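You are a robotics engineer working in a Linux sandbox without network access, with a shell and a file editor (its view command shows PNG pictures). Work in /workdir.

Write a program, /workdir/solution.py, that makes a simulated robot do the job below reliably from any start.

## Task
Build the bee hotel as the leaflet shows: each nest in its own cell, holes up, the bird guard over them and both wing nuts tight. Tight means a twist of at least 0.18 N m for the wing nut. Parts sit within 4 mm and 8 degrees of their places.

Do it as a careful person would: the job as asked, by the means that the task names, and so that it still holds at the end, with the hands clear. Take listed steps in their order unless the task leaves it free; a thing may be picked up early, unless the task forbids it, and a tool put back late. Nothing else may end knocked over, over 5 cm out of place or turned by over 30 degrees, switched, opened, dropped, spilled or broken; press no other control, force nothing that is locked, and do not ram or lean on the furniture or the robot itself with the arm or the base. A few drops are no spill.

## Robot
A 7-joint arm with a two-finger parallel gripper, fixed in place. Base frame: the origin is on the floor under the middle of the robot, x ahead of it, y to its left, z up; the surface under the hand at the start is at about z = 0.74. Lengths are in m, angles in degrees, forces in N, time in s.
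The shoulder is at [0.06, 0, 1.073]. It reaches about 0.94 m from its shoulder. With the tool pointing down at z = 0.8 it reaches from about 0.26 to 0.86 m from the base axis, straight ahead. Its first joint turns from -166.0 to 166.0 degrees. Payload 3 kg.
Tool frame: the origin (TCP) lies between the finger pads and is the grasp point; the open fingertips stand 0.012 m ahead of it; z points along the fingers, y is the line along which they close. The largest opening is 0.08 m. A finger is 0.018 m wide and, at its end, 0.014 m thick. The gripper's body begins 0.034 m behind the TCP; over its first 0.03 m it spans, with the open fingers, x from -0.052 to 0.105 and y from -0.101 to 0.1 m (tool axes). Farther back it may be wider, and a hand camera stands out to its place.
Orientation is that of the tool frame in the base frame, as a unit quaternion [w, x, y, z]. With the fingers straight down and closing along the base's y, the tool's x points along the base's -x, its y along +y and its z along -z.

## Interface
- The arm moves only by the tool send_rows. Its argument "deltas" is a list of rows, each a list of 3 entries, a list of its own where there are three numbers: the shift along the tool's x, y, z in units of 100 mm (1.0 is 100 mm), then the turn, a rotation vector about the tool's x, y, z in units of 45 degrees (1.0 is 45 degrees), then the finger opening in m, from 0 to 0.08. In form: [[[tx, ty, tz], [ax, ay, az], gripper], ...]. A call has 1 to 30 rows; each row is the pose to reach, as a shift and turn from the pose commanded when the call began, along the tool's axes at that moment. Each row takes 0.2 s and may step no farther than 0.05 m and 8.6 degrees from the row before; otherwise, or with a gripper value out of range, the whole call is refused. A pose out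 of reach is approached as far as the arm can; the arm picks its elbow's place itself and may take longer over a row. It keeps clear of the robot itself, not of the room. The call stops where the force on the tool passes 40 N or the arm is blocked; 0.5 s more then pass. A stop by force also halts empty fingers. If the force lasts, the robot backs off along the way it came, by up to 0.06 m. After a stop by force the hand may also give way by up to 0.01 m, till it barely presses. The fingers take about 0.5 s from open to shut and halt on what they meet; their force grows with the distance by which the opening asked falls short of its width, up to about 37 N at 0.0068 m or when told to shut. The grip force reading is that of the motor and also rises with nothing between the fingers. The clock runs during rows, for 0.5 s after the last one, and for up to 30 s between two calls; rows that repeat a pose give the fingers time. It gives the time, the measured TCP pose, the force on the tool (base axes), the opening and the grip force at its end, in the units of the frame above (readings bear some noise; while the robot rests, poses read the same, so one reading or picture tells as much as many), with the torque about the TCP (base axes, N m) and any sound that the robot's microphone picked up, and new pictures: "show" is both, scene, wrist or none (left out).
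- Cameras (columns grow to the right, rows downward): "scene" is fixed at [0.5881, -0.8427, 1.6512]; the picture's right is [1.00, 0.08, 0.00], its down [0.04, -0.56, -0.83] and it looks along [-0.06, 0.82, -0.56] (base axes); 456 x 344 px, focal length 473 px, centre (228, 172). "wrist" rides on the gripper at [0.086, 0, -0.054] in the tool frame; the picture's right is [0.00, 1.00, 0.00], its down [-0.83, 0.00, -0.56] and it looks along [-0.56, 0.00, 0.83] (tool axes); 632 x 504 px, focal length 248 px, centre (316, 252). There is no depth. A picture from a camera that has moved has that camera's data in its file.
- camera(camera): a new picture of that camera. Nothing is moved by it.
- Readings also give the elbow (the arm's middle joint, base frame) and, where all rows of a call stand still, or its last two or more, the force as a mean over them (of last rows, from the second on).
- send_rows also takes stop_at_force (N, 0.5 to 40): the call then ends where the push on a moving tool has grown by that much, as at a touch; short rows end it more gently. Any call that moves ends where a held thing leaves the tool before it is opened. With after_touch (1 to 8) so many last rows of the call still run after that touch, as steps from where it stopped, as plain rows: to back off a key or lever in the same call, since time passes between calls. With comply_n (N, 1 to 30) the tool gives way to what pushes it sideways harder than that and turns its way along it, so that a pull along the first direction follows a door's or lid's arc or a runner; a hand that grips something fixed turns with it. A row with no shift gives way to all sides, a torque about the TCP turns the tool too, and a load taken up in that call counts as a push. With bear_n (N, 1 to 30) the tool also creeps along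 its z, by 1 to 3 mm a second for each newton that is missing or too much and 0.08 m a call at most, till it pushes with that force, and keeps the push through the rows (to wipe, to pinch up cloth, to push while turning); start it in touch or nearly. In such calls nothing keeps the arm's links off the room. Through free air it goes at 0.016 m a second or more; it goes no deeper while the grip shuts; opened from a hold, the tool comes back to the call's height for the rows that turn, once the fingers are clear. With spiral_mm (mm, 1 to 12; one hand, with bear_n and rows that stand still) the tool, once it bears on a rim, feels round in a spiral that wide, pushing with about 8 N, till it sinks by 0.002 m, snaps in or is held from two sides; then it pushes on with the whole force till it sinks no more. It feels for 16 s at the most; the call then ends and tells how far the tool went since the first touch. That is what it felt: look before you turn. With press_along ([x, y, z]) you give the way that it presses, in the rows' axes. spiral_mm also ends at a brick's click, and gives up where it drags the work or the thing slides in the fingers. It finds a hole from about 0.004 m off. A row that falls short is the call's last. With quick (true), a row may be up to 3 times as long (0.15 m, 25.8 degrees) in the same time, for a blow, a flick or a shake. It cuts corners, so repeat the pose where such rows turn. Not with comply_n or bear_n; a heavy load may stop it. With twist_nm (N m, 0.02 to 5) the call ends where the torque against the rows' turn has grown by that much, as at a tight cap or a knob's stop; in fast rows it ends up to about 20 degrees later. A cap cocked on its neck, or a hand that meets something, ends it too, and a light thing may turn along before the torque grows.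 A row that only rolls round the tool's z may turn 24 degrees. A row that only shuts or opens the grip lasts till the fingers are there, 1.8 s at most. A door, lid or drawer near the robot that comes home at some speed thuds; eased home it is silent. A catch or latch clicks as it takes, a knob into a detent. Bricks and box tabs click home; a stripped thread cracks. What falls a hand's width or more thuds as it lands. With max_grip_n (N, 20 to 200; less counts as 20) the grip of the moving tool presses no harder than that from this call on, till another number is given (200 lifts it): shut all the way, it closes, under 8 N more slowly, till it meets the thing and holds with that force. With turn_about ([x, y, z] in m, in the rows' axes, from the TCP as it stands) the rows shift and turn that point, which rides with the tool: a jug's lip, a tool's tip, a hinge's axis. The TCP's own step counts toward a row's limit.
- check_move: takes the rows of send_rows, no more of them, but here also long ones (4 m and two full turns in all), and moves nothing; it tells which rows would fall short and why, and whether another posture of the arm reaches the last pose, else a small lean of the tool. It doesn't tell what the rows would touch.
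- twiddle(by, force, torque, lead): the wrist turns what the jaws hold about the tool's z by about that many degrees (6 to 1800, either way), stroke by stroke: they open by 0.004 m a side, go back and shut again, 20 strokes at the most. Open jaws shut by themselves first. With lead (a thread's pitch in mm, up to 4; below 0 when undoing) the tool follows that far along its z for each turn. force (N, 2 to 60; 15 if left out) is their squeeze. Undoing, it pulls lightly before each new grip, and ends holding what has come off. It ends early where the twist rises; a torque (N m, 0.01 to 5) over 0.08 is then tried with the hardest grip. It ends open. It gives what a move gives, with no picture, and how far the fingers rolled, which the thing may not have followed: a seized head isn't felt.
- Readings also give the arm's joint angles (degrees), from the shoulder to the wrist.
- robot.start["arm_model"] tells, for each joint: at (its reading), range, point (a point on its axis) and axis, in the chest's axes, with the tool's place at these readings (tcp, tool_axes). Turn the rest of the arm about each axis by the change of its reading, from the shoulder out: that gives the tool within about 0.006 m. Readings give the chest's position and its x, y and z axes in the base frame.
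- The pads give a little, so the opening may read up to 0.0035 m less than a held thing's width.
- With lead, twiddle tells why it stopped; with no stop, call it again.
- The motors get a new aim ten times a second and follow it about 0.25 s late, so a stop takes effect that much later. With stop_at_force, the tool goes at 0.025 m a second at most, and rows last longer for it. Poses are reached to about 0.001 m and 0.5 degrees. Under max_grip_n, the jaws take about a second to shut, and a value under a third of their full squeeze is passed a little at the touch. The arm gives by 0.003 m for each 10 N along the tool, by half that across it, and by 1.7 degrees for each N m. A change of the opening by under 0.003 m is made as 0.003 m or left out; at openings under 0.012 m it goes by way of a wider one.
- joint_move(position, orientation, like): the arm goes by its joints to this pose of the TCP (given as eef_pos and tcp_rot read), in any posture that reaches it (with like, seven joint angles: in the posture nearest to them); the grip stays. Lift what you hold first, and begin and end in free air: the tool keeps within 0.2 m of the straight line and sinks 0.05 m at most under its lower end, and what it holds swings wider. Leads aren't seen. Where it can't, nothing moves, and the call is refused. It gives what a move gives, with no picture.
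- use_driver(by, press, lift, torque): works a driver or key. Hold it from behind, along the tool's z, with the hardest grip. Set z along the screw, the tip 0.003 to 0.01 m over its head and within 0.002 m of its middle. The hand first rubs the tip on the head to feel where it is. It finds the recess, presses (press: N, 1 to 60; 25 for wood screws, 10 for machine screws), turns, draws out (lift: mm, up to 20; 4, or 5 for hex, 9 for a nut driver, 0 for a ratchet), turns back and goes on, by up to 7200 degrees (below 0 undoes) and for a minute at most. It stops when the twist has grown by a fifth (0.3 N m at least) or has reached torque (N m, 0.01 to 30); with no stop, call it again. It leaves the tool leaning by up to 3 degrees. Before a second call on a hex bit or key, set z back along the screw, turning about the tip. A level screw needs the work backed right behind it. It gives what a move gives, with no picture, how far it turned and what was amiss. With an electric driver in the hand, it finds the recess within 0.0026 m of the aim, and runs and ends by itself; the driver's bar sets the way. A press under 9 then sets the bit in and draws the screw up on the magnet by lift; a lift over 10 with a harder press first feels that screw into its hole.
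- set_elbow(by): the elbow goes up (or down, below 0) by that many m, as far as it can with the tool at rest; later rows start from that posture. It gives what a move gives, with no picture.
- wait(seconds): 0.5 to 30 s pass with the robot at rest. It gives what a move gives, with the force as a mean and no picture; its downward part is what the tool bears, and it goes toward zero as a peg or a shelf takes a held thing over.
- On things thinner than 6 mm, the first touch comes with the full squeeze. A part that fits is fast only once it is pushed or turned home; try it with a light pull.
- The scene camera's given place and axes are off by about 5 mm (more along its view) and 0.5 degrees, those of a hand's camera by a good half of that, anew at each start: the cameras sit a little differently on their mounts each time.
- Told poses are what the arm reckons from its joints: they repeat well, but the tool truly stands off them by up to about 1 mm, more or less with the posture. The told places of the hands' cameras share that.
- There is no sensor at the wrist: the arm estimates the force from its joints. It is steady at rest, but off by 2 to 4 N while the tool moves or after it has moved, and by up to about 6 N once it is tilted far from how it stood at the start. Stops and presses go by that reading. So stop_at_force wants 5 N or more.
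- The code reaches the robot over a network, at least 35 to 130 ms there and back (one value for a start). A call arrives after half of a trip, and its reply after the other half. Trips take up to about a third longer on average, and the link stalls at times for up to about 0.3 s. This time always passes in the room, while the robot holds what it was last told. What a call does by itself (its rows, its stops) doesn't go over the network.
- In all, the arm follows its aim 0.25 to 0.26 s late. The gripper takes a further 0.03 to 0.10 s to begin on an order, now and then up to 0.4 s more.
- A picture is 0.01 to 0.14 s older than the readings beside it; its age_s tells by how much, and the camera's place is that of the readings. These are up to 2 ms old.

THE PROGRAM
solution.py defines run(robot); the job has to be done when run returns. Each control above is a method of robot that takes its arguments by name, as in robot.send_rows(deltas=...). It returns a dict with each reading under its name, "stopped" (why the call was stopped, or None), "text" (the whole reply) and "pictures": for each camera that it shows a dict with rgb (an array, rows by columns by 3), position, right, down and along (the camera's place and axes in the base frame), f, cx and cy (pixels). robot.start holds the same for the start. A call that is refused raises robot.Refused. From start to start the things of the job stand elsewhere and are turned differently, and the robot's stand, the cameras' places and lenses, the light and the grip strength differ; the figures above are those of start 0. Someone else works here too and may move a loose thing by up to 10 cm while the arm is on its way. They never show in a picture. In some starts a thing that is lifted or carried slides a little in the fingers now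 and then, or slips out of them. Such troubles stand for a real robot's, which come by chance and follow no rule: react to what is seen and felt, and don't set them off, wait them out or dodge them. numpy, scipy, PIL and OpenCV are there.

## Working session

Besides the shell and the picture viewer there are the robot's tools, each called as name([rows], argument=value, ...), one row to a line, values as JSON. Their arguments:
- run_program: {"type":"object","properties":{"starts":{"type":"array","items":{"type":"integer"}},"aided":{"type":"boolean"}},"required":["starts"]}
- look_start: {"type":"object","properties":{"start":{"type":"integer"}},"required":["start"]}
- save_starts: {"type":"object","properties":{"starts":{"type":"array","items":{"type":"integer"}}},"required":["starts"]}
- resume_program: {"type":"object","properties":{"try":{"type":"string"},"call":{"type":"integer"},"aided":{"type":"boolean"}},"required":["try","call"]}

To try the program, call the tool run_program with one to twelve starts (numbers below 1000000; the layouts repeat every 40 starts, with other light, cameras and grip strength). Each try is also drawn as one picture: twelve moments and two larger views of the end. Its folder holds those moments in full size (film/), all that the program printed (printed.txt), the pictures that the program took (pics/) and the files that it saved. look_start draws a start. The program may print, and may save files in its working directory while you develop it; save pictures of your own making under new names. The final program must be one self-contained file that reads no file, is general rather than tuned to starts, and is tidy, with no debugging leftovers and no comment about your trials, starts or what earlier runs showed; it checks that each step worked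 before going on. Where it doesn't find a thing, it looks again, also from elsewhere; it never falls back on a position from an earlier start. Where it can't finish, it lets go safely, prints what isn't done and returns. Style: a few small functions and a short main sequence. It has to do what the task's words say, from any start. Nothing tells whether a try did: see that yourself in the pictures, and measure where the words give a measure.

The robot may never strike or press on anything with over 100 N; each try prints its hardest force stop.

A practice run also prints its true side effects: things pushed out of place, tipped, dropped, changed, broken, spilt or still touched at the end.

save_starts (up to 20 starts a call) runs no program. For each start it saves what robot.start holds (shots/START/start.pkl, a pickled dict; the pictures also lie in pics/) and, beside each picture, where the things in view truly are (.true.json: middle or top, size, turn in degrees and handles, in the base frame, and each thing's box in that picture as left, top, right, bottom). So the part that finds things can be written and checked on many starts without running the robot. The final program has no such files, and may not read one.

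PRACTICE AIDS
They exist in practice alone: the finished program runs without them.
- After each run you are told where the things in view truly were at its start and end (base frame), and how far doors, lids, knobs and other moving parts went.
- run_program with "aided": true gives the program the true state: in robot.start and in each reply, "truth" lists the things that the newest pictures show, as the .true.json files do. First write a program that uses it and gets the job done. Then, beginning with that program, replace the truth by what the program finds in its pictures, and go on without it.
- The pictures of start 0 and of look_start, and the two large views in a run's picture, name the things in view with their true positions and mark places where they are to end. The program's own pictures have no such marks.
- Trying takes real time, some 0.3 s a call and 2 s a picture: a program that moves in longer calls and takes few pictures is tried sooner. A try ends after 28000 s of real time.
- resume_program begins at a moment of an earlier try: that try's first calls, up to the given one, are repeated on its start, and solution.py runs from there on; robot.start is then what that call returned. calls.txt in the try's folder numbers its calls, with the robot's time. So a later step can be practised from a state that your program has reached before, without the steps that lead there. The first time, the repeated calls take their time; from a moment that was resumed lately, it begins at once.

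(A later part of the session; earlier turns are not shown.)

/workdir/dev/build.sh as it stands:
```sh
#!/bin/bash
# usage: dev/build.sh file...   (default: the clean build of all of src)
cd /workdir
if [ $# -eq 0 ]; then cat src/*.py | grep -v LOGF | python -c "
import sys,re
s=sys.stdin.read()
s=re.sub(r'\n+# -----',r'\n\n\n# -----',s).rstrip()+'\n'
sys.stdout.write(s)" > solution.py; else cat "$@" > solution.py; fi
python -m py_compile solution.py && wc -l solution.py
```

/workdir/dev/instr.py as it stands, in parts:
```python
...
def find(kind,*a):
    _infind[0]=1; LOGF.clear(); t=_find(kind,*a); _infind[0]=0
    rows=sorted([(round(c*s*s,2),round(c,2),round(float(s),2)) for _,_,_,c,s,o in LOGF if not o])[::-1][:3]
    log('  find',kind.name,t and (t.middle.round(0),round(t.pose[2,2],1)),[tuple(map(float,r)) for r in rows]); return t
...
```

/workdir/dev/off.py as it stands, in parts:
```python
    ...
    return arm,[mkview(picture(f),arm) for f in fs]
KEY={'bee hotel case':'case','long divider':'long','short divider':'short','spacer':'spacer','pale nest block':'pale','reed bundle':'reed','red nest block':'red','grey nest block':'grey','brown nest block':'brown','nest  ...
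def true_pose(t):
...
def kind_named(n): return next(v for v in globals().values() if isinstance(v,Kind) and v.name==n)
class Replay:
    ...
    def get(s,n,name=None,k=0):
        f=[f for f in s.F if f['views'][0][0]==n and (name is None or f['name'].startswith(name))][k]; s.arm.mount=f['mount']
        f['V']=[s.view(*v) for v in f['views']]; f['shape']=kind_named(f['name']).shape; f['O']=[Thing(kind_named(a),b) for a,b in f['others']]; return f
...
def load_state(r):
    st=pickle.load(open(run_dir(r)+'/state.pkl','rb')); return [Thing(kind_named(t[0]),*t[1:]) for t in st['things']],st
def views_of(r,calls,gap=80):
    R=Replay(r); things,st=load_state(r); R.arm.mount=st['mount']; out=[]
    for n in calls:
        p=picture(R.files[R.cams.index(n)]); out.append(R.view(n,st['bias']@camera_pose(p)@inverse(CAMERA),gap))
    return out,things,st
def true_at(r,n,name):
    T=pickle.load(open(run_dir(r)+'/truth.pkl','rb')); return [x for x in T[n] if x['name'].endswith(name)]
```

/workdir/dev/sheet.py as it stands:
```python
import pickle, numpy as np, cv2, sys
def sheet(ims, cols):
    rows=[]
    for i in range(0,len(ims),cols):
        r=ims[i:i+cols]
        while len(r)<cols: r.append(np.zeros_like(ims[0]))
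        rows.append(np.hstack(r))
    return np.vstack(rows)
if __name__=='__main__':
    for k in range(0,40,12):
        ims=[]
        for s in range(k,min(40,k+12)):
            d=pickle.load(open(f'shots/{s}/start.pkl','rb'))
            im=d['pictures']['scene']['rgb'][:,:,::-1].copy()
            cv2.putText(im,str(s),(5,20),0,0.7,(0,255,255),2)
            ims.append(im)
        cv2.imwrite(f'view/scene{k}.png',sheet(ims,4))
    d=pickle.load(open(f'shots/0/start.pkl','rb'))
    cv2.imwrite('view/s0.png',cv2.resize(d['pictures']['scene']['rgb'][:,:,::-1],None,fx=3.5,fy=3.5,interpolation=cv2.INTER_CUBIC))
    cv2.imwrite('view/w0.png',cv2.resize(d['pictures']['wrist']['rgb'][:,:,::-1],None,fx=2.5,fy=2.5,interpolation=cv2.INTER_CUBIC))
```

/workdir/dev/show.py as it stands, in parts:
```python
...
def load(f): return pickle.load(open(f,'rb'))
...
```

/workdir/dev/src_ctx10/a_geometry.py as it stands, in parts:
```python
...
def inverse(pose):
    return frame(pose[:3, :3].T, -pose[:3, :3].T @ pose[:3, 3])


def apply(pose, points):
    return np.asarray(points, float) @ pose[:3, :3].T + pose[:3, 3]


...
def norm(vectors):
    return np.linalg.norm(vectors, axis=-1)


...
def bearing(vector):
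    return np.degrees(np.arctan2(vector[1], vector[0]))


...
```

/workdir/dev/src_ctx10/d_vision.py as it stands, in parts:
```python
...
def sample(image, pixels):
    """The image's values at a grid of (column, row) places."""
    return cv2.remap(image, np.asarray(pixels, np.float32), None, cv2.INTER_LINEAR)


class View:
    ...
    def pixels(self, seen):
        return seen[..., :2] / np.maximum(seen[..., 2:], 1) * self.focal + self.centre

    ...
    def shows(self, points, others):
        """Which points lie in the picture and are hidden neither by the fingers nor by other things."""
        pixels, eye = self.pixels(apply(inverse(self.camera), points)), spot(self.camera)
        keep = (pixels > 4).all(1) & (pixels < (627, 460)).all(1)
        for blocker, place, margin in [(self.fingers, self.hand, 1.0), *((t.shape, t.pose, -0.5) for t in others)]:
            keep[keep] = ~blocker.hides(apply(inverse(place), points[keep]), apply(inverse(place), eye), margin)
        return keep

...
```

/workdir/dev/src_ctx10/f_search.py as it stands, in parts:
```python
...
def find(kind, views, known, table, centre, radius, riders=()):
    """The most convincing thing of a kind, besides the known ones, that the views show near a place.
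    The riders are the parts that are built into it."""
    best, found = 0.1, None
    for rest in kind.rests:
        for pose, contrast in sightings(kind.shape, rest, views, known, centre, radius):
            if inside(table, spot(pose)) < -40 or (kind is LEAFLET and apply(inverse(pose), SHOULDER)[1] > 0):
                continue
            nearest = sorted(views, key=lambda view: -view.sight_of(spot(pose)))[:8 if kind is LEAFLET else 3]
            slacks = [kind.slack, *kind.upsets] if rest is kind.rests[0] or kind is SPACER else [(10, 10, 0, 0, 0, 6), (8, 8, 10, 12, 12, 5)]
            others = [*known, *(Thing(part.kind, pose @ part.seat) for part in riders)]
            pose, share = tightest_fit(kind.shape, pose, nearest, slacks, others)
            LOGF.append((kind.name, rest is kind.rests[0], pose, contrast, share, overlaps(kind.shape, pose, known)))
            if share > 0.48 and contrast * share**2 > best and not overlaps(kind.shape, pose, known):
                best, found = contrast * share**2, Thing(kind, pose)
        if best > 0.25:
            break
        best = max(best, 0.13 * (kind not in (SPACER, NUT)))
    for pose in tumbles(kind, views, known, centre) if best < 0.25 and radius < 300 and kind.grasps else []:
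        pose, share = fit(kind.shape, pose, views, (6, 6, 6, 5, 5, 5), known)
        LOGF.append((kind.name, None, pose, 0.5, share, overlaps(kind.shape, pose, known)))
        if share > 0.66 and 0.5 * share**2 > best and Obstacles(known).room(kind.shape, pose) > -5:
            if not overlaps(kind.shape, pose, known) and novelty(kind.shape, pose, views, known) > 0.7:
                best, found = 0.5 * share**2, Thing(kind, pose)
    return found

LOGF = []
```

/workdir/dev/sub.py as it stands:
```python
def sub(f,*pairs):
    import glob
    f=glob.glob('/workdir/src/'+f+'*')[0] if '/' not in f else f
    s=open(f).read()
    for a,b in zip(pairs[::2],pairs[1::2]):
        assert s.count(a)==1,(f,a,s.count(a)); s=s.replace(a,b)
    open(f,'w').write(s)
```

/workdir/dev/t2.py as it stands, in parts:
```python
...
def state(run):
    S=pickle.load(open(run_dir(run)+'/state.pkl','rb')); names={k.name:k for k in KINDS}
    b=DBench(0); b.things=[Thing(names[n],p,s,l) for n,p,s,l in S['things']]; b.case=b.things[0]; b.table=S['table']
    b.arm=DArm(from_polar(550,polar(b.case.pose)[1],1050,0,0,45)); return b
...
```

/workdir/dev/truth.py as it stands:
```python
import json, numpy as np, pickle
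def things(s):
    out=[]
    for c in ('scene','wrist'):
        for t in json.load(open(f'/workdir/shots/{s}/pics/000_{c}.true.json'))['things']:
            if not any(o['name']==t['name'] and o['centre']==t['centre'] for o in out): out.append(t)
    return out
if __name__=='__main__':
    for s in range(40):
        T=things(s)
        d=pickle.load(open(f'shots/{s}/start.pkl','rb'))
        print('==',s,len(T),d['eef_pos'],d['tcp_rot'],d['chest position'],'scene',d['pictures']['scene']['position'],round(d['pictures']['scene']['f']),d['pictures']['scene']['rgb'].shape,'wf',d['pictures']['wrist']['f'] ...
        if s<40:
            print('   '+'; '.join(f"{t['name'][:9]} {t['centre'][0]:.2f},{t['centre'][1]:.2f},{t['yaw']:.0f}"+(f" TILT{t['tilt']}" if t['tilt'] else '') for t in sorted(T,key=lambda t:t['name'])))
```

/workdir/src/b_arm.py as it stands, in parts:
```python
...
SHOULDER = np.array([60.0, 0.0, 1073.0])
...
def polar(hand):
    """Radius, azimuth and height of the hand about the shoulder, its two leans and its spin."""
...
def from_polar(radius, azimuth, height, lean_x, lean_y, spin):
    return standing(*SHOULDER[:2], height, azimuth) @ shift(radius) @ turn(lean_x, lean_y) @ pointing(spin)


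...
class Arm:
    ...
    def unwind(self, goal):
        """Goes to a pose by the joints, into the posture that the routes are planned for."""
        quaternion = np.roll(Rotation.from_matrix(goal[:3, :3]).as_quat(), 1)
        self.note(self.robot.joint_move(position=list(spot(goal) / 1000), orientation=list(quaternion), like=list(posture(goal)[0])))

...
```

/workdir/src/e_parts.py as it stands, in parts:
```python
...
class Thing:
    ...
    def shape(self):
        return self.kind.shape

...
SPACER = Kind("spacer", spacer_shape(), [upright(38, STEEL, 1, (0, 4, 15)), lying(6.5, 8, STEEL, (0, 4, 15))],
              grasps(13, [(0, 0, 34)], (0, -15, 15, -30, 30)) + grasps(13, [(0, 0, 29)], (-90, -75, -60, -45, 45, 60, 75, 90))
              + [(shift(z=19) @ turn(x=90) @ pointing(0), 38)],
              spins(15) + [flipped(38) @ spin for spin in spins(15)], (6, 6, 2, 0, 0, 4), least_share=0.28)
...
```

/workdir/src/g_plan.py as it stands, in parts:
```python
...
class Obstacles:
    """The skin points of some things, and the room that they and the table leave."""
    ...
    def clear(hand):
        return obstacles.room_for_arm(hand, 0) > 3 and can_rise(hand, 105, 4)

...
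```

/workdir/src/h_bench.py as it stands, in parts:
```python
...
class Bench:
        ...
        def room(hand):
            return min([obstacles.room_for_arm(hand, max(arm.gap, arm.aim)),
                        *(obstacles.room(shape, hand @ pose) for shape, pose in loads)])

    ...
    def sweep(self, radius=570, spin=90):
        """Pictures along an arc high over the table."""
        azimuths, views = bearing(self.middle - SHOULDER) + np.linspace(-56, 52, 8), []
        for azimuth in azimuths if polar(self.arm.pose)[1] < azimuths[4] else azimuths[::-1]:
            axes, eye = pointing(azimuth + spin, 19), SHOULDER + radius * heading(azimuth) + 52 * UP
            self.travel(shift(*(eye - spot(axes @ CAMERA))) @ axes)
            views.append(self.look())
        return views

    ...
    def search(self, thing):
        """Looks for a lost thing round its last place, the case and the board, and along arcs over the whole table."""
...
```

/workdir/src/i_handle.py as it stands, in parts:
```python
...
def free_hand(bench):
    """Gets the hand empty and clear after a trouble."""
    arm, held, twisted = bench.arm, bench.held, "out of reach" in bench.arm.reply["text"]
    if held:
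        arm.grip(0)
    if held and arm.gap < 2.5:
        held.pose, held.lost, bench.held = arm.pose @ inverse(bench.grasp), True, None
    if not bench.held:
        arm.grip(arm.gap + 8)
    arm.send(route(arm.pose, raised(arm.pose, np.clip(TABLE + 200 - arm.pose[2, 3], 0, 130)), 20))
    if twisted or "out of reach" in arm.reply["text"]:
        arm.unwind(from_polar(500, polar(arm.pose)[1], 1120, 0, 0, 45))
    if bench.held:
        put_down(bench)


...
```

View /workdir/view/a.png

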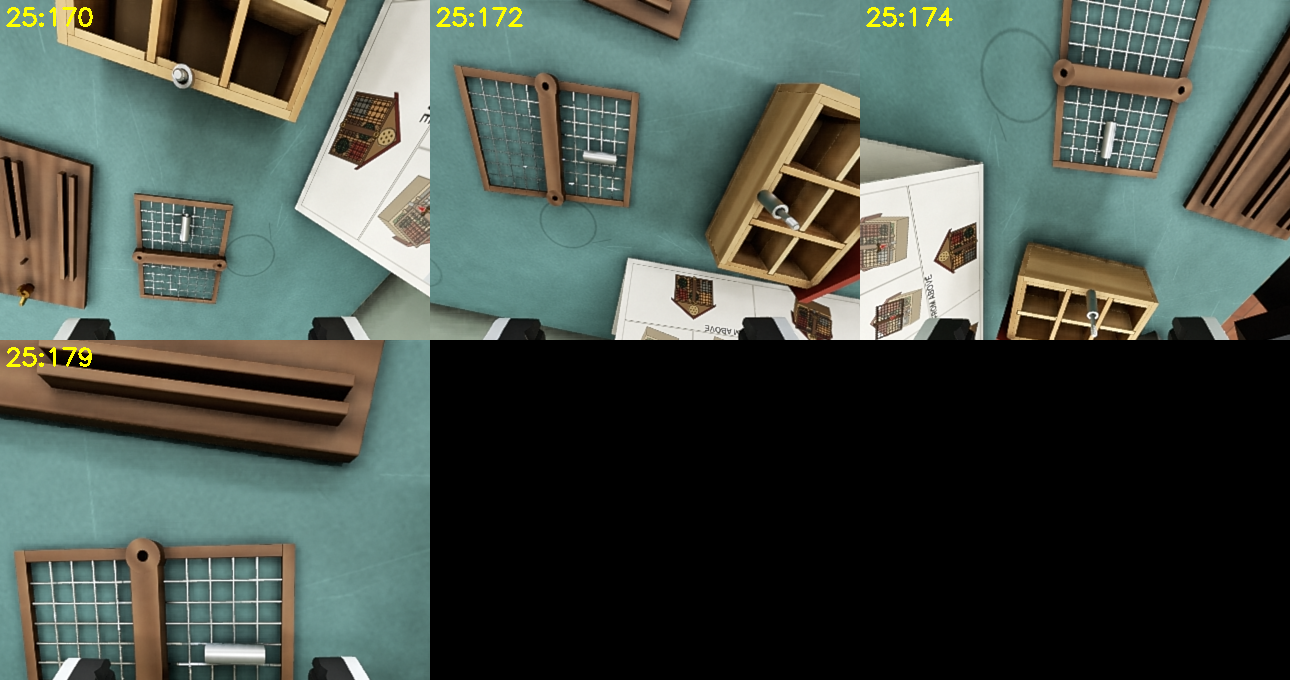

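```bash
cd /workdir && python - <<'E'
import sys
sys.path.insert(0,'dev')
from sub import sub
sub('f_', 'and Obstacles(known).room(kind.shape, pose) > -5:', 'and -5 < Obstacles(known).room(kind.shape, pose) < 7:')
sub('h_', '''        azimuths, views = bearing(self.middle - SHOULDER) + np.linspace(-56, 52, 8), []
''','''        ends = np.clip(bearing(self.middle - SHOULDER) + np.array([-56, 52]), -100, 100)
        azimuths, views = np.linspace(*ends, 8), []
''')
sub('i_','arm.unwind(from_polar(500, polar(arm.pose)[1], 1120, 0, 0, 45))','arm.unwind(from_polar(540, np.clip(polar(arm.pose)[1], -95, 95), 1120, 0, 0, 45))')
E
cat > /tmp/b.py <<'E'
exec(open('/workdir/dev/off.py').read())
for calls in ([170,172,174],[186,188,190],[225,227,229]):
    V,things,st=views_of('054_start25',calls)
    sp=[t for t in things if t.kind is SPACER and t.seat is None][0]
    known=[t for t in things if t is not sp and not t.lost]
    LOGF.clear(); t=find(SPACER,V,known,st['table'],np.array([643,386,900.]),200)
    print(t and t.middle)
    for r in sorted(LOGF,key=lambda r:-r[3]*r[4]**2)[:40]:
        m=apply(r[2],SPACER.shape.middle)
        if r[1] is not None or norm(m-[675,325,750])<8: print('  ',r[1],m,round(r[3],2),round(r[4],2),r[5],round(Obstacles(known).room(SPACER.shape,r[2]),1))
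E
python /tmp/b.py; grep -n "def guard_shape" -A22 src/c_shapes.py;  grep -n "def skin" -A16 src/c_shapes.py
```

```text
[669.69 315.17 749.47]
   False [676.02 326.82 749.69] 0.48 0.62 False -0.2
   False [675.99 326.92 750.06] 0.5 0.6 False 0.2
   False [676.68 327.17 756.82] 0.44 0.53 False 6.9
   False [822.14 602.73 747.72] 0.35 0.44 False 1.2
[677.34 327.8  749.59]
   None [677.34 327.8  749.59] 0.5 0.71 False 0.2
   None [677.35 327.78 749.63] 0.5 0.71 False 0.3
   None [677.35 327.8  749.58] 0.5 0.7 False 0.1
   False [677.43 327.69 749.63] 0.52 0.68 False 0.2
   None [677.41 327.73 749.59] 0.5 0.69 False 0.1
   None [677.41 327.73 749.59] 0.5 0.69 False 0.1
   None [677.41 327.8  749.57] 0.5 0.69 False 0.1
   None [677.35 327.78 749.48] 0.5 0.69 False 0.1
   None [677.35 327.78 749.48] 0.5 0.69 False 0.1
   False [677.48 327.71 749.36] 0.51 0.68 False 0.0
   False [675.64 327.21 753.99] 0.48 0.5 False 4.1
   False [689.15 320.39 747.67] 0.27 0.55 False -1.0
[676.84 326.94 750.4 ]
   False [676.84 326.94 750.4 ] 0.54 0.64 False 0.6
   False [676.84 327.05 749.92] 0.52 0.62 False 0.2
   False [675.66 325.46 758.91] 0.46 0.44 False 8.8
   False [667.26 334.86 747.65] 0.27 0.5 False -1.4
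184:def guard_shape():
185-    guard = Shape(4).box(-9, 9, -61, 61, 0, 15.7)
186-    for s in (-1, 1):
187-        guard.box(s * 88, s * 96, -67, 67, 0, 4.5).box(-96, 96, s * 59, s * 67, 0, 4.5).rod(0, s * 61, 11, 4.5, 15.7)
188-        guard.ring(0, s * 61, 15.7, 11)
189-        guard.bore(0, s * 61, 15.7, 3.3)
190-        guard.line((s * 9, -54, 15.7), (s * 9, 54, 15.7))
191-        for x, y in ((96, 67), (88, 59)):
192-            guard.line((s * 12, -y, 4.5), (s * x, -y, 4.5), (s * x, y, 4.5), (s * 12, y, 4.5))
193-    guard.opaque = slice(len(guard.firsts))
194-    return guard.box(-88, 88, -59, 59, 2, 3.5)
195-
196-
197-def nut_shape():
198-    wing = np.array([(7, 3), (15, 5.5), (19.8, 16), (18, 22), (11.7, 21.5), (6.7, 12.5)])
199-    nut = Shape(2).prism(wing, -1.8, 1.8, lined=True).prism(wing * (-1, 1), -1.8, 1.8, lined=True).turned(turn(x=90))
200-    nut.flanks, nut.edges = nut.edges, nut.edges[:0]
201-    nut.rod(0, 0, 8.5, 0, 12.3).bore(0, 0, 12.3, 3)
202-    for s, z in ((-1, 0), (1, 12.3)):
203-        nut.ring(0, 0, z, 8.5)
204-        nut.loop(rectangle(s * 12, s * 18.5, -2, 2), 22)
205-    return nut
206-
```

```bash
cd /workdir && sed -n 1,150p src/d_vision.py
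```

```text
# ---------------------------------------------------------------- seeing

def sample(image, pixels):
    """The image's values at a grid of (column, row) places."""
    return cv2.remap(image, np.asarray(pixels, np.float32), None, cv2.INTER_LINEAR)


class View:
    """A wrist picture with its edge slopes and its colours relative to the table's."""

    def __init__(self, picture, arm):
        self.arm, self.hand, self.fingers = arm, arm.pose, fingers_shape(arm.gap)
        self.focal, self.centre = picture["f"], np.array([picture["cx"], picture["cy"]]) - 0.5
        self.image = cv2.GaussianBlur(np.asarray(picture["rgb"], np.float32), None, 0.6)
        self.slopes = [cv2.Scharr(self.image, -1, *order) / 32 for order in ((1, 0), (0, 1))]

    @property
    def camera(self):
        return self.hand @ self.arm.mount

    def pixels(self, seen):
        return seen[..., :2] / np.maximum(seen[..., 2:], 1) * self.focal + self.centre

    @cached_property
    def tint(self):
        """Log brightness, redness and blueness of each pixel, all 0 on the bare table."""
        red, green, blue = np.moveaxis(self.image, 2, 0)
        teal = (green > 1.13 * red) & (blue > 0.95 * red) & (green > 0.92 * blue) & (green > 50)
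        table = np.median(self.image[teal], 0) if teal.mean() > 0.01 else np.array([100, 135, 125])
        return np.float32(np.log((self.image + 8) / (table + 8)) @ [[1 / 3, 1, 0], [1 / 3, -1, -1], [1 / 3, 0, 1]])

    @cached_property
    def steepness(self):
        """A weight for each pixel ahead of the fingers that is 1 where it looks straight down."""
        rows, columns = np.indices(self.image.shape[:2])
        rays = unit(np.dstack([columns - self.centre[0], rows - self.centre[1], np.full(rows.shape, self.focal)]))
        return np.float32(np.maximum(-rays @ self.camera[2, :3], 0) ** 8 * (rows < 318))

    def sight_of(self, point):
        return sample(self.steepness, [[self.pixels(apply(inverse(self.camera), point))]])[0, 0]

    @cached_property
    def ridges(self):
        """For eight directions, how much each pixel looks like an edge across that direction."""
        across, down = self.slopes
        xx, xy, yy = (np.einsum("ijk,ijk->ij", a, b) for a, b in ((across, across), (across, down), (down, down)))
        strength, angle = np.sqrt(xx + yy), np.arctan2(2 * xy, xx - yy)
        strength /= strength + 12
        ridges = [strength * np.maximum(np.cos(angle - k * np.pi / 4), 0) ** 2 for k in range(8)]
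        return np.stack([cv2.GaussianBlur(cv2.dilate(ridge, np.ones((2, 2))), None, 0.8) for ridge in ridges])

    def shows(self, points, others):
        """Which points lie in the picture and are hidden neither by the fingers nor by other things."""
        pixels, eye = self.pixels(apply(inverse(self.camera), points)), spot(self.camera)
        keep = (pixels > 4).all(1) & (pixels < (627, 460)).all(1)
        for blocker, place, margin in [(self.fingers, self.hand, 1.0), *((t.shape, t.pose, -0.5) for t in others)]:
            keep[keep] = ~blocker.hides(apply(inverse(place), points[keep]), apply(inverse(place), eye), margin)
        return keep

    def trace(self, shape, pose, pivot, others):
        """A shape's visible edge points: their pixels, their normals, and how fast the pixels move
        with a nudge of the shape about the pivot and with a nudge of the camera."""
        eye, to_camera = spot(self.camera), inverse(self.camera)
        edges = shape.contour(apply(inverse(pose), eye))
        points, tangents = apply(pose, edges[:, :3]), edges[:, 3:] @ (to_camera @ pose)[:3, :3].T
        keep = self.shows(points, others)
        seen, arms = apply(to_camera, points[keep]), apply(inverse(pivot), points[keep])
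        lens = np.zeros((len(seen), 2, 3))
        lens[:, [0, 1], [0, 1]], lens[:, :, 2] = 1, -seen[:, :2] / seen[:, 2:]
        lens *= self.focal / seen[:, 2, None, None]
        normals = unit(np.einsum("nij,nj->ni", lens, tangents[keep]))[:, ::-1] * [1, -1]
        shifts = lens @ (to_camera @ pivot)[:3, :3]
        turns, swings = np.radians(np.cross(arms[:, None], shifts)), np.radians(np.cross(seen[:, None], lens))
        return self.pixels(seen), normals, np.dstack([shifts, turns, -lens, -swings])

    def offsets(self, pixels, normals, reach):
        """How far along each normal the nearest strong edge lies, and how strong it is."""
        steps = np.arange(-reach - 0.5, reach + 0.6, 0.5)
        across, down = (sample(slope, pixels[:, None] + steps[:, None] * normals[:, None]) for slope in self.slopes)
        slopes = norm(across * normals[:, 0, None, None] + down * normals[:, 1, None, None])
        before, here, after = slopes[:, :-2], slopes[:, 1:-1], slopes[:, 2:]
        peaks = here * (here >= before) * (here > after)
        best = np.arange(len(pixels)), (peaks * np.exp(-(steps[1:-1] / reach) ** 2)).argmax(1)
        bend = np.minimum(before[best] - 2 * here[best] + after[best], -1e-6)
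        return steps[1:-1][best[1]] + np.clip(0.25 * (before[best] - after[best]) / bend, -0.5, 0.5), peaks[best]


def direction_of(normals):
    """Which of the eight ridge directions each normal has."""
    return np.rint(np.arctan2(normals[..., 1], normals[..., 0]) * 8 / np.pi).astype(int) % 8


def coarse_step(traces, slack):
    """The nudge within the slack that lays the most edge points on edges of their direction."""
    dice, best = np.random.default_rng(0), np.zeros(6)
    for spread in (1.0, 0.4, 0.15):
        tries = np.vstack([best, best + dice.uniform(-spread, spread, (int(300 + 1500 * spread), 6)) * slack])
        scores = []
        for view, pixels, normals, rates in traces:
            some = dice.permutation(len(pixels))[:400 // len(traces)]
            places = np.rint(pixels[some, :, None] + rates[some, :, :6] @ tries.T).astype(int)
            scores.append(view.ridges[direction_of(normals[some, None]), places[:, 1].clip(0, 503), places[:, 0].clip(0, 631)])
        best = tries[np.argmax(np.vstack(scores).mean(0) - 0.01 * ((tries / slack) ** 2).sum(1))]
    return best


def fine_step(traces, reach, slack, moved):
    """The robust least-squares nudge onto the nearest edges, and the share of points that it lays on one."""
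    rows = np.vstack([np.einsum("ni,nij->nj", normals, rates) for _, _, normals, rates in traces]) * slack
    misses, strengths = np.hstack([view.offsets(pixels, normals, reach) for view, pixels, normals, _ in traces])
    step = np.zeros(12)
    for _ in range(6):
        weights = np.clip(strengths / 12 - 0.15, 0, 1) / (1 + ((misses - rows @ step) / (0.3 * reach)) ** 2)
        step = np.linalg.solve(rows.T * weights @ rows + np.eye(12), rows.T @ (weights * misses) - moved / slack)
    return step * slack, ((abs(misses - rows @ step) < 0.8) & (strengths > 4)).mean()


def fit(shape, pose, views, slack, others=(), pivot=None):
    """Lays a shape's edges on those in the views. The slack bounds its nudge about the pivot, and that
    of the camera's mount if it has twelve numbers. Gives the pose and the share of edges that were met."""
    pivot = standing(*apply(pose, shape.middle), bearing(pose[:3, 0])) if pivot is None else pivot
    reaches = (2.5, 1.5, 1.5) if len(slack) == 6 else (5, 4, 3, 2, 1.5, 1.5)
    slack, moved, share = np.r_[slack, np.zeros(12 - len(slack))] + 1e-6, np.zeros(12), 0.0
    start = inverse(pivot) @ pose
    for reach in (None, *reaches):
        traces = [(view, *view.trace(shape, pose, pivot, others)) for view in views]
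        traces = [trace for trace in traces if len(trace[1]) > 11]
        if not traces:
            return pose, 0.0
        if reach:
            step, share = fine_step(traces, reach, slack, moved)
        else:
            step = np.r_[coarse_step(traces, slack[:6]), np.zeros(6)]
        moved += step
        pose = pivot @ nudge(moved[:6]) @ start
        views[0].arm.mount = views[0].arm.mount @ nudge(step[6:])
    return pose, share


def tightest_fit(shape, pose, views, slacks, others, pivot=None):
    """The fit with the first slack, unless a wider one meets clearly more edges."""
    best, merit = pose, 0.0
    for rank, slack in enumerate(slacks):
        if merit < 0.9 - 0.1 * rank:
            fitted, share = fit(shape, pose, views, slack, others, pivot)
            if share - 0.1 * rank > merit:
                best, merit = fitted, share - 0.1 * rank
    return best, merit
```

```bash
cd /workdir && cat > /tmp/b.py <<'E'
exec(open('/workdir/dev/off.py').read())
def tinted(kind,pose,views,known):
    core=apply(pose,np.vstack([(c+c.mean(0))/2 for c in kind.shape.corners]))
    out=[]
    for v in views:
        pts=core[v.shows(core,known)]
        if len(pts)<2: continue
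        t=sample(v.tint,v.pixels(apply(inverse(v.camera),pts)))
        tints=np.vstack([r.tint for r in kind.rests])
        out.append(np.exp(-(((t[:,None]-tints)/[0.4,0.14,0.13])**2).sum(2).min(1)/2).mean())
    return np.round(out,2)
import re
# every tumble or sighting that was accepted in the logs, for spacers and nuts
n=0
for d in sorted(glob.glob('/workdir/runs/0[3-5]*/log.txt')):
    r=os.path.dirname(d)
    if not os.path.exists(r+'/truth.pkl') or not os.path.exists(r+'/state.pkl'): continue
    L=open(d).read().split('\n')
    hits=[(int(l[1:l.index(']')]),l) for l in L if re.search(r'find (spacer|wing nut) \(',l) and int(l[1:l.index(']')])>30]
    if not hits: continue
    T=pickle.load(open(r+'/truth.pkl','rb'))
    for c,l in hits[:3]:
        name='spacer' if 'spacer' in l else 'wing nut'
        m=np.array([float(x) for x in re.search(r'array\(\[(.*?)\]',l).group(1).split(',')])
        tr=[x for k in range(c-5,c+1) for x in T.get(k,[]) if x['name']==name]
        if not tr: continue
        e=min(norm(1000*np.array(x['centre'])-m) for x in tr)
        print(os.path.basename(r),c,name,m,'err %.0f'%e,l[l.rindex('[('):][:40]); n+=1
E
python /tmp/b.py | awk '{for(i=1;i<=NF;i++) if($i=="err" && $(i+1)>6) print}' | head -40; python /tmp/b.py | wc -l
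```

```text
037_start57 46 wing nut [661. 294. 788.] err 181 [(0.28, 0.5, 0.75), (0.27, 0.5, 0.74), (
037_start57 90 wing nut [523. 399. 751.] err 7 [(0.12, 0.29, 0.65), (0.11, 0.28, 0.63),
037_start58 175 wing nut [332. 590. 755.] err 14 [(0.23, 0.5, 0.68), (0.21, 0.5, 0.64), (
038_start59 153 wing nut [779. 519. 751.] err 569 [(0.16, 0.35, 0.68), (0.12, 0.23, 0.72),
044_start49 137 spacer [647. 545. 746.] err 232 [(0.16, 0.46, 0.6), (0.15, 0.45, 0.57), 
048_start84 132 spacer [880. -29. 746.] err 244 [(0.21, 0.42, 0.7), (0.18, 0.48, 0.62), 
050_start12 204 spacer [749. 466. 744.] err 375 [(0.11, 0.34, 0.57), (0.09, 0.34, 0.52),
050_start12 235 spacer [587. 377. 761.] err 193 [(0.29, 0.5, 0.76), (0.29, 0.5, 0.76), (
050_start23 163 spacer [531. 332. 761.] err 195 [(0.1, 0.39, 0.51), (0.05, 0.2, 0.5), (0
050_start5 51 spacer [625. 584. 761.] err 144 [(0.25, 0.5, 0.71), (0.25, 0.5, 0.71), (
051_start13 182 wing nut [516. 428. 741.] err 16 [(0.31, 0.5, 0.78), (0.25, 0.5, 0.71), (
054_start25 174 spacer [677. 302. 778.] err 36 [(0.26, 0.5, 0.73), (0.26, 0.5, 0.73), (
054_start25 218 spacer [676. 326. 758.] err 8 [(0.18, 0.5, 0.61), (0.18, 0.5, 0.61), (
82
```

```bash
cd /workdir && cat > /tmp/b.py <<'E'
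exec(open('/workdir/dev/off.py').read())
import re
ball=np.array(list(product((-3,0,3),repeat=3)),float)
def tinted(kind,m,views):
    out=[]
    for v in views:
        pts=(m+ball); pts=pts[v.shows(pts,[])]
        if len(pts)<2: continue
        t=sample(v.tint,[v.pixels(apply(inverse(v.camera),pts))])[0]
        tints=np.vstack([r.tint for r in kind.rests])
        out.append(np.exp(-(((t[:,None]-tints)/[0.5,0.14,0.13])**2).sum(2).min(1)/2).mean())
    return np.round(out,2)
rows=[]
for d in sorted(glob.glob('/workdir/runs/0[3-5]*/log.txt')):
    r=os.path.dirname(d)
    if not os.path.exists(r+'/truth.pkl') or not os.path.exists(r+'/state.pkl'): continue
    L=open(d).read().split('\n')
    hits=[(int(l[1:l.index(']')]),l) for l in L if re.search(r'find (spacer|wing nut) \(',l) and int(l[1:l.index(']')])>30]
    if not hits: continue
    T=pickle.load(open(r+'/truth.pkl','rb')); R=Replay(r)
    for c,l in hits[:3]:
        name='spacer' if 'spacer' in l else 'wing nut'
        m=np.array([float(x) for x in re.search(r'array\(\[(.*?)\]',l).group(1).split(',')])
        tr=[x for k in range(c-5,c+1) for x in T.get(k,[]) if x['name']==name]
        e=min([norm(1000*np.array(x['centre'])-m) for x in tr],default=999)
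        calls=[k for k in R.cams if c-5<=k<=c]
        try: V,_,_=views_of(r,calls)
        except Exception as ex: continue
        t=tinted(kind_named(name),m,V)
        rows.append((name,e>6,round(float(np.mean(t)),2) if len(t) else -1,os.path.basename(r),c,round(e),t,l[l.rindex('[('):][1:19]))
for name in ('spacer','wing nut'):
    good=sorted(r[2] for r in rows if r[0]==name and not r[1]); print(name,'true',good)
    for r in rows:
        if r[0]==name and r[1]: print('   false',*r[2:])
E
python /tmp/b.py
```

```text
spacer true [-1, -1, 0.12, 0.13, 0.17, 0.21, 0.3, 0.32, 0.37, 0.38, 0.56, 0.6, 0.68, 0.69, 0.71, 0.71, 0.76, 0.77, 0.81, 0.86]
   false -1 044_start49 137 232 [] (0.16, 0.46, 0.6),
   false -1 048_start84 132 244 [] (0.21, 0.42, 0.7),
   false -1 050_start12 204 375 [] (0.11, 0.34, 0.57)
   false 0.13 050_start12 235 193 [0.13 0.12 0.15] (0.29, 0.5, 0.76),
   false -1 050_start23 163 195 [] (0.1, 0.39, 0.51),
   false 0.03 050_start5 51 144 [0.03 0.03 0.02] (0.25, 0.5, 0.71),
   false 0.12 054_start25 174 36 [0.05 0.06 0.25] (0.26, 0.5, 0.73),
   false 0.81 054_start25 218 8 [0.85 0.71 0.87] (0.18, 0.5, 0.61),
wing nut true [0.12, 0.15, 0.17, 0.31, 0.33, 0.35, 0.39, 0.39, 0.39, 0.41, 0.41, 0.43, 0.43, 0.44, 0.45, 0.46, 0.46, 0.49, 0.49, 0.51, 0.51, 0.51, 0.52, 0.52, 0.52, 0.52, 0.53, 0.53, 0.54, 0.54, 0.54, 0.54, 0.54, 0.55, 0.55, 0.55, 0.55, 0.56, 0.57, 0.58, 0.58, 0.59, 0.6, 0.61, 0.61, 0.61, 0.62, 0.64, 0.64]
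   false 0.26 037_start57 46 181 [0.28 0.28 0.22] (0.28, 0.5, 0.75),
   false -1 037_start57 90 7 [] (0.12, 0.29, 0.65)
   false 0.3 037_start58 175 14 [0.3  0.23 0.38] (0.23, 0.5, 0.68),
   false 0.85 038_start59 153 569 [0.85] (0.16, 0.35, 0.68)
   false 0.3 051_start13 182 16 [0.05 0.54] (0.31, 0.5, 0.78),
```

```bash
cd /workdir && dev/build.sh && awk 'length>130{print FILENAME":"FNR": "length": "$0}' src/*.py; python -m pyflakes solution.py 2>&1 | head; sed -n 1,107p src/c_shapes.py; sed -n 134,183p src/c_shapes.py; sed -n 206,222p src/c_shapes.py
```

```text
1645 solution.py
src/b_arm.py:27: 134:     joints = [bearing(out), 75.4 - np.degrees(upper), 0.0, np.degrees(upper - lower) + 14.6, angle_about(fore, cross(UP, out), hinge),
src/b_arm.py:113: 133:         self.note(self.robot.joint_move(position=list(spot(goal) / 1000), orientation=list(quaternion), like=list(posture(goal)[0])))
src/b_arm.py:128: 133:         return self.send([self.pose @ nudge(share * np.array([0, 0, sink, 0, 0, degrees])) for share in (*shares[1:], 1)], **options)
src/e_parts.py:94: 133:         kind.spare_grasps += grasps(50, [(s * 17, 0, 83)], (s * 38, s * 45)) + grasps(70, [(s * 3, s * 3, 83)], (s * 38, s * 45), 45)
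src/e_parts.py:125: 137: LOG = nest("nest log", log_shape(), [upright(90, (0.46, 0.36, -0.16), 60), lying(25, 32, (-0.88, 0.55, -0.23), (0,), (0, 180), 0.4)], 15)
src/e_parts.py:127: 136: REED = nest("reed bundle", round_shape(25, 75, [(0, 25), (75, 25), (85, 24.2)]).rod(0, 0, 24.2, 75, 85).prism(circle(0, 0, 14), 85, 90),
src/e_parts.py:130: 136: GUARD = Kind("bird guard", guard_shape(), [upright(5.7, (-0.19, 0.59, -0.27), 180, levels) for levels in ((0,), (10, 25, 60, 95, 125))],
src/e_parts.py:132: 138: NUT = Kind("wing nut", nut_shape(), [upright(12.3, BRASS, 1, (0, 15, 21), range(0, 180, 30)), lying(8.5, 10, BRASS, (0, 4, 15), (0, 180)),
src/f_search.py:119: 131:     places = np.c_[dice.normal(centre[:2], max(60, 0.75 * norm(corners).max()), (count, 2)), dice.uniform(-80, 130, count).clip(0)]
src/f_search.py:159: 141:             slacks = [kind.slack, *kind.upsets] if rest is kind.rests[0] or kind is SPACER else [(10, 10, 0, 0, 0, 6), (8, 8, 10, 12, 12, 5)]
src/g_plan.py:142: 145:         if (thing.fallen or apart(goal, thing.pose) > 70) and picks(Thing(kind, standing(*spot(goal)[:2], TABLE, bearing(goal[:3, 0]))), others):
src/i_handle.py:70: 132:         if attempt > 1 and max(apart(bench.arm.pose, hand), *abs(six_of(inverse(bench.arm.pose) @ hand)[3:])) < 0.3 * (attempt + 1):
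python3.13: No module named pyflakes
# ---------------------------------------------------------------- shapes

def circle(x, y, radius, count=16):
    return np.array([[x, y] + radius * heading(a)[:2] for a in np.arange(count) * 360 / count])


def rectangle(x0, x1, y0, y1):
    return np.array([(x0, y0), (x1, y0), (x1, y1), (x0, y1)], float)


def beads(a, b, step, least=2):
    count = max(least, int(norm(np.subtract(b, a)) / step))
    return np.add(a, np.outer((np.arange(count) + 0.5) / count, np.subtract(b, a)))


class Shape:
    """A thing in its own frame: convex bodies, points on its skin, its edges, and the
    edges of its flanks, which show only from about its y axis."""

    def __init__(self, step=5.0, least=2):
        self.step, self.least, self.firsts, self.corners, self.rods, self.bores = step, least, [], [], [], []
        self.planes, self.edges, self.skin = np.zeros((0, 4)), np.zeros((0, 6)), np.zeros((0, 3))
        self.flanks, self.opaque = self.edges, slice(None)

    def stroke(self, a, b):
        points = beads(a, b, self.step, self.least)
        return np.c_[points, np.tile(unit(np.subtract(b, a)), (len(points), 1))]

    def line(self, *corners):
        self.edges = np.vstack([self.edges, *(self.stroke(a, b) for a, b in zip(corners, corners[1:]))])

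    def loop(self, outline, z):
        self.line(*[(x, y, z) for x, y in [*outline, outline[0]]])

    def ring(self, x, y, z, radius):
        out = circle(0, 0, 1, max(8, int(6.3 * radius / self.step)))
        rim = np.c_[[x, y] + radius * out, np.full(len(out), z), -out[:, 1], out[:, 0], np.zeros(len(out))]
        self.edges = np.vstack([self.edges, rim])

    def bore(self, x, y, z, radius):
        self.bores.append((x, y, z, radius))
        self.ring(x, y, z, radius)

    def prism(self, outline, low, high, lined=False):
        outline = np.array(outline, float)
        sides = np.roll(outline, -1, 0) - outline
        normals = unit(sides[:, ::-1] * [1, -1])
        normals *= np.sign(normals[0] @ (outline[0] - outline.mean(0)))
        walls = np.c_[normals, np.zeros(len(sides)), -(normals * outline).sum(1)]
        self.firsts.append(len(self.planes))
        self.corners.append(np.array([(x, y, z) for x, y in outline for z in (low, high)]))
        self.planes = np.vstack([self.planes, walls, (0, 0, 1, -high), (0, 0, -1, low)])
        rim = np.vstack([outline, *(beads(a, a + side, 5, 0) for a, side in zip(outline, sides))])
        layers = [np.c_[rim, np.full(len(rim), z)] for z in np.linspace(high, low, 2 + int((high - low) / 12))]
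        grid = np.mgrid[rim[:, 0].min():rim[:, 0].max():8, rim[:, 1].min():rim[:, 1].max():8].reshape(2, -1).T
        lid = grid[(grid @ normals.T + walls[:, 3]).max(1) < -2]
        self.skin = np.vstack([self.skin, *layers, np.c_[lid, np.full(len(lid), high)]])
        if lined:
            self.loop(outline, low)
            self.loop(outline, high)
            for x, y in outline if high - low > 10 else []:
                self.line((x, y, low), (x, y, high))
        return self

    def box(self, x0, x1, y0, y1, low, high, lined=False):
        return self.prism(rectangle(x0, x1, y0, y1), low, high, lined)

    def rod(self, x, y, radius, low, high):
        self.rods.append((x, y, radius, low, high))
        return self.prism(circle(x, y, radius), low, high)

    def turned(self, pose):
        self.planes, self.skin = self.planes @ inverse(pose), apply(pose, self.skin)
        self.edges = np.hstack([apply(pose, self.edges[:, :3]), apply(pose, self.edges[:, 3:])])
        self.corners = [apply(pose, corners) for corners in self.corners]
        return self

    @cached_property
    def middle(self):
        return (self.skin.min(0) + self.skin.max(0)) / 2

    def gaps(self, points):
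        """How far each point lies outside the shape; below 0 it lies inside."""
        heights = self.planes[:, :3] @ points.T + self.planes[:, 3:]
        return np.min([body.max(0) for body in np.split(heights, self.firsts[1:])], 0)

    def hides(self, points, eye, margin):
        """Which points are out of the eye's sight behind the shape, swollen by the margin."""
        heights = self.planes[:, :3] @ points.T + self.planes[:, 3:] - margin
        slopes = self.planes[:, :3] @ (eye - points).T + 1e-9
        enter = np.maximum.reduceat(np.where(slopes < 0, -heights / slopes, 0), self.firsts)
        leave = np.minimum.reduceat(np.where(slopes > 0, -heights / slopes, 1), self.firsts)
        return (np.maximum(enter, 0) < np.minimum(leave, 1))[self.opaque].any(0)

    def contour(self, eye):
        """Points and directions of the edges that face the eye."""
        edges = [self.edges, self.flanks] if abs(unit(eye)[1]) > 0.6 else [self.edges]
        for x, y, radius, low, high in self.rods:
            sight = eye[:2] - (x, y)
            for side in (-1, 1) if norm(sight) > radius else ():
                graze = bearing(sight) + side * np.degrees(np.arccos(radius / norm(sight)))
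                foot = (x, y, 0) + radius * heading(graze)
                edges.append(self.stroke(foot + low * UP, foot + high * UP))
        edges = np.vstack(edges)
        return edges[~self.hides(edges[:, :3], eye, -0.15)]


        case.box(-25.7, 25.7, s * 55, s * 60, 12, 82).line((-24, s * 55, 82), (24, s * 55, 82))
        for t in (-1, 1):
            case.box(s * 84, s * 89, t * 3.3, t * 60, 12, 82).box(s * 32.3, s * 84, t * 55, t * 60, 12, 82)
            case.line((s * 84, t * 5, 82), (s * 84, t * 55, 82), (s * 34, t * 55, 82))
    return case


def divider_shape(length, slots, low, high):
    divider = Shape(5, 6).box(-length / 2, length / 2, -3, 3, *((0, low) if low else (high, 70)))
    ends = [-length / 2, *(slot + side * 3.4 for slot in slots for side in (-1, 1)), length / 2]
    for x0, x1 in zip(ends[::2], ends[1::2]):
        divider.box(x0, x1, -3, 3, low, high)
        divider.loop(rectangle(x0 + 2 * (x0 > ends[0]), x1 - 2 * (x1 < ends[-1]), -3, 3), 70 if low else 0)
    divider.loop(rectangle(ends[0], ends[-1], -3, 3), 0 if low else 70)
    for x, y in product(ends, (-3, 3)):
        divider.line(*[(x, y, z) for z in ((0, 70) if abs(x) == length / 2 else (low, high))])
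    return divider


def block_shape(rows, pitch, radius):
    block = Shape(3).box(-25, 25, -25, 25, 0, 90, lined=True)
    for x, y in product((np.arange(rows) - (rows - 1) / 2) * pitch, repeat=2):
        block.bore(x, y, 90, radius)
    return block


def round_shape(radius, height, rings, bores=(), step=3):
    shape = Shape(step).rod(0, 0, radius, 0, height)
    for z, r in rings:
        shape.ring(0, 0, z, r)
    for x, y, r in bores:
        shape.bore(x, y, height, r)
    return shape


def log_shape():
    log = round_shape(25, 90, [(0, 25), (90, 23.3)], [(0, 0, 2.6)])
    log.bores += [(x, y, 90, 2.6) for x, y in circle(0, 0, 13.5, 6)]
    return log


def spacer_shape():
    spacer = Shape(1.5).rod(0, 0, 6.5, 1.3, 36.7)
    for z, sunk in ((0, 1.3), (38, 36.7)):
        spacer.ring(0, 0, z, 6.5)
        spacer.ring(0, 0, z, 4.45)
        spacer.bore(0, 0, sunk, 3.25)
    return spacer




def board_shape():
    board = Shape(6).box(-100, 160, -146, 23, 0, 15, lined=True)
    for x, y, half in ((0, 0, 83), (-28, -62, 54), (-28, -120, 54)):
        for side in (-1, 1):
            board.box(x - half, x + half, y + side * 3.3, y + side * 10, 15, 27.5)
            board.line((x - half, y + side * 10, 27.5), (x + half, y + side * 10, 27.5))
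    return board.box(68, 72, -64, -60, 15, 27).box(68, 72, -122, -118, 15, 27)


def leaflet_shape():
    leaflet = Shape(12).box(-214, 214, 0, 306, -4, 0)
    leaflet.loop(rectangle(-214, 214, 0, 306), 0)
    return leaflet.turned(turn(x=60)).box(-214, 214, 7, 50, 0, 10).box(-190, 190, 80, 190, 20, 120)
```

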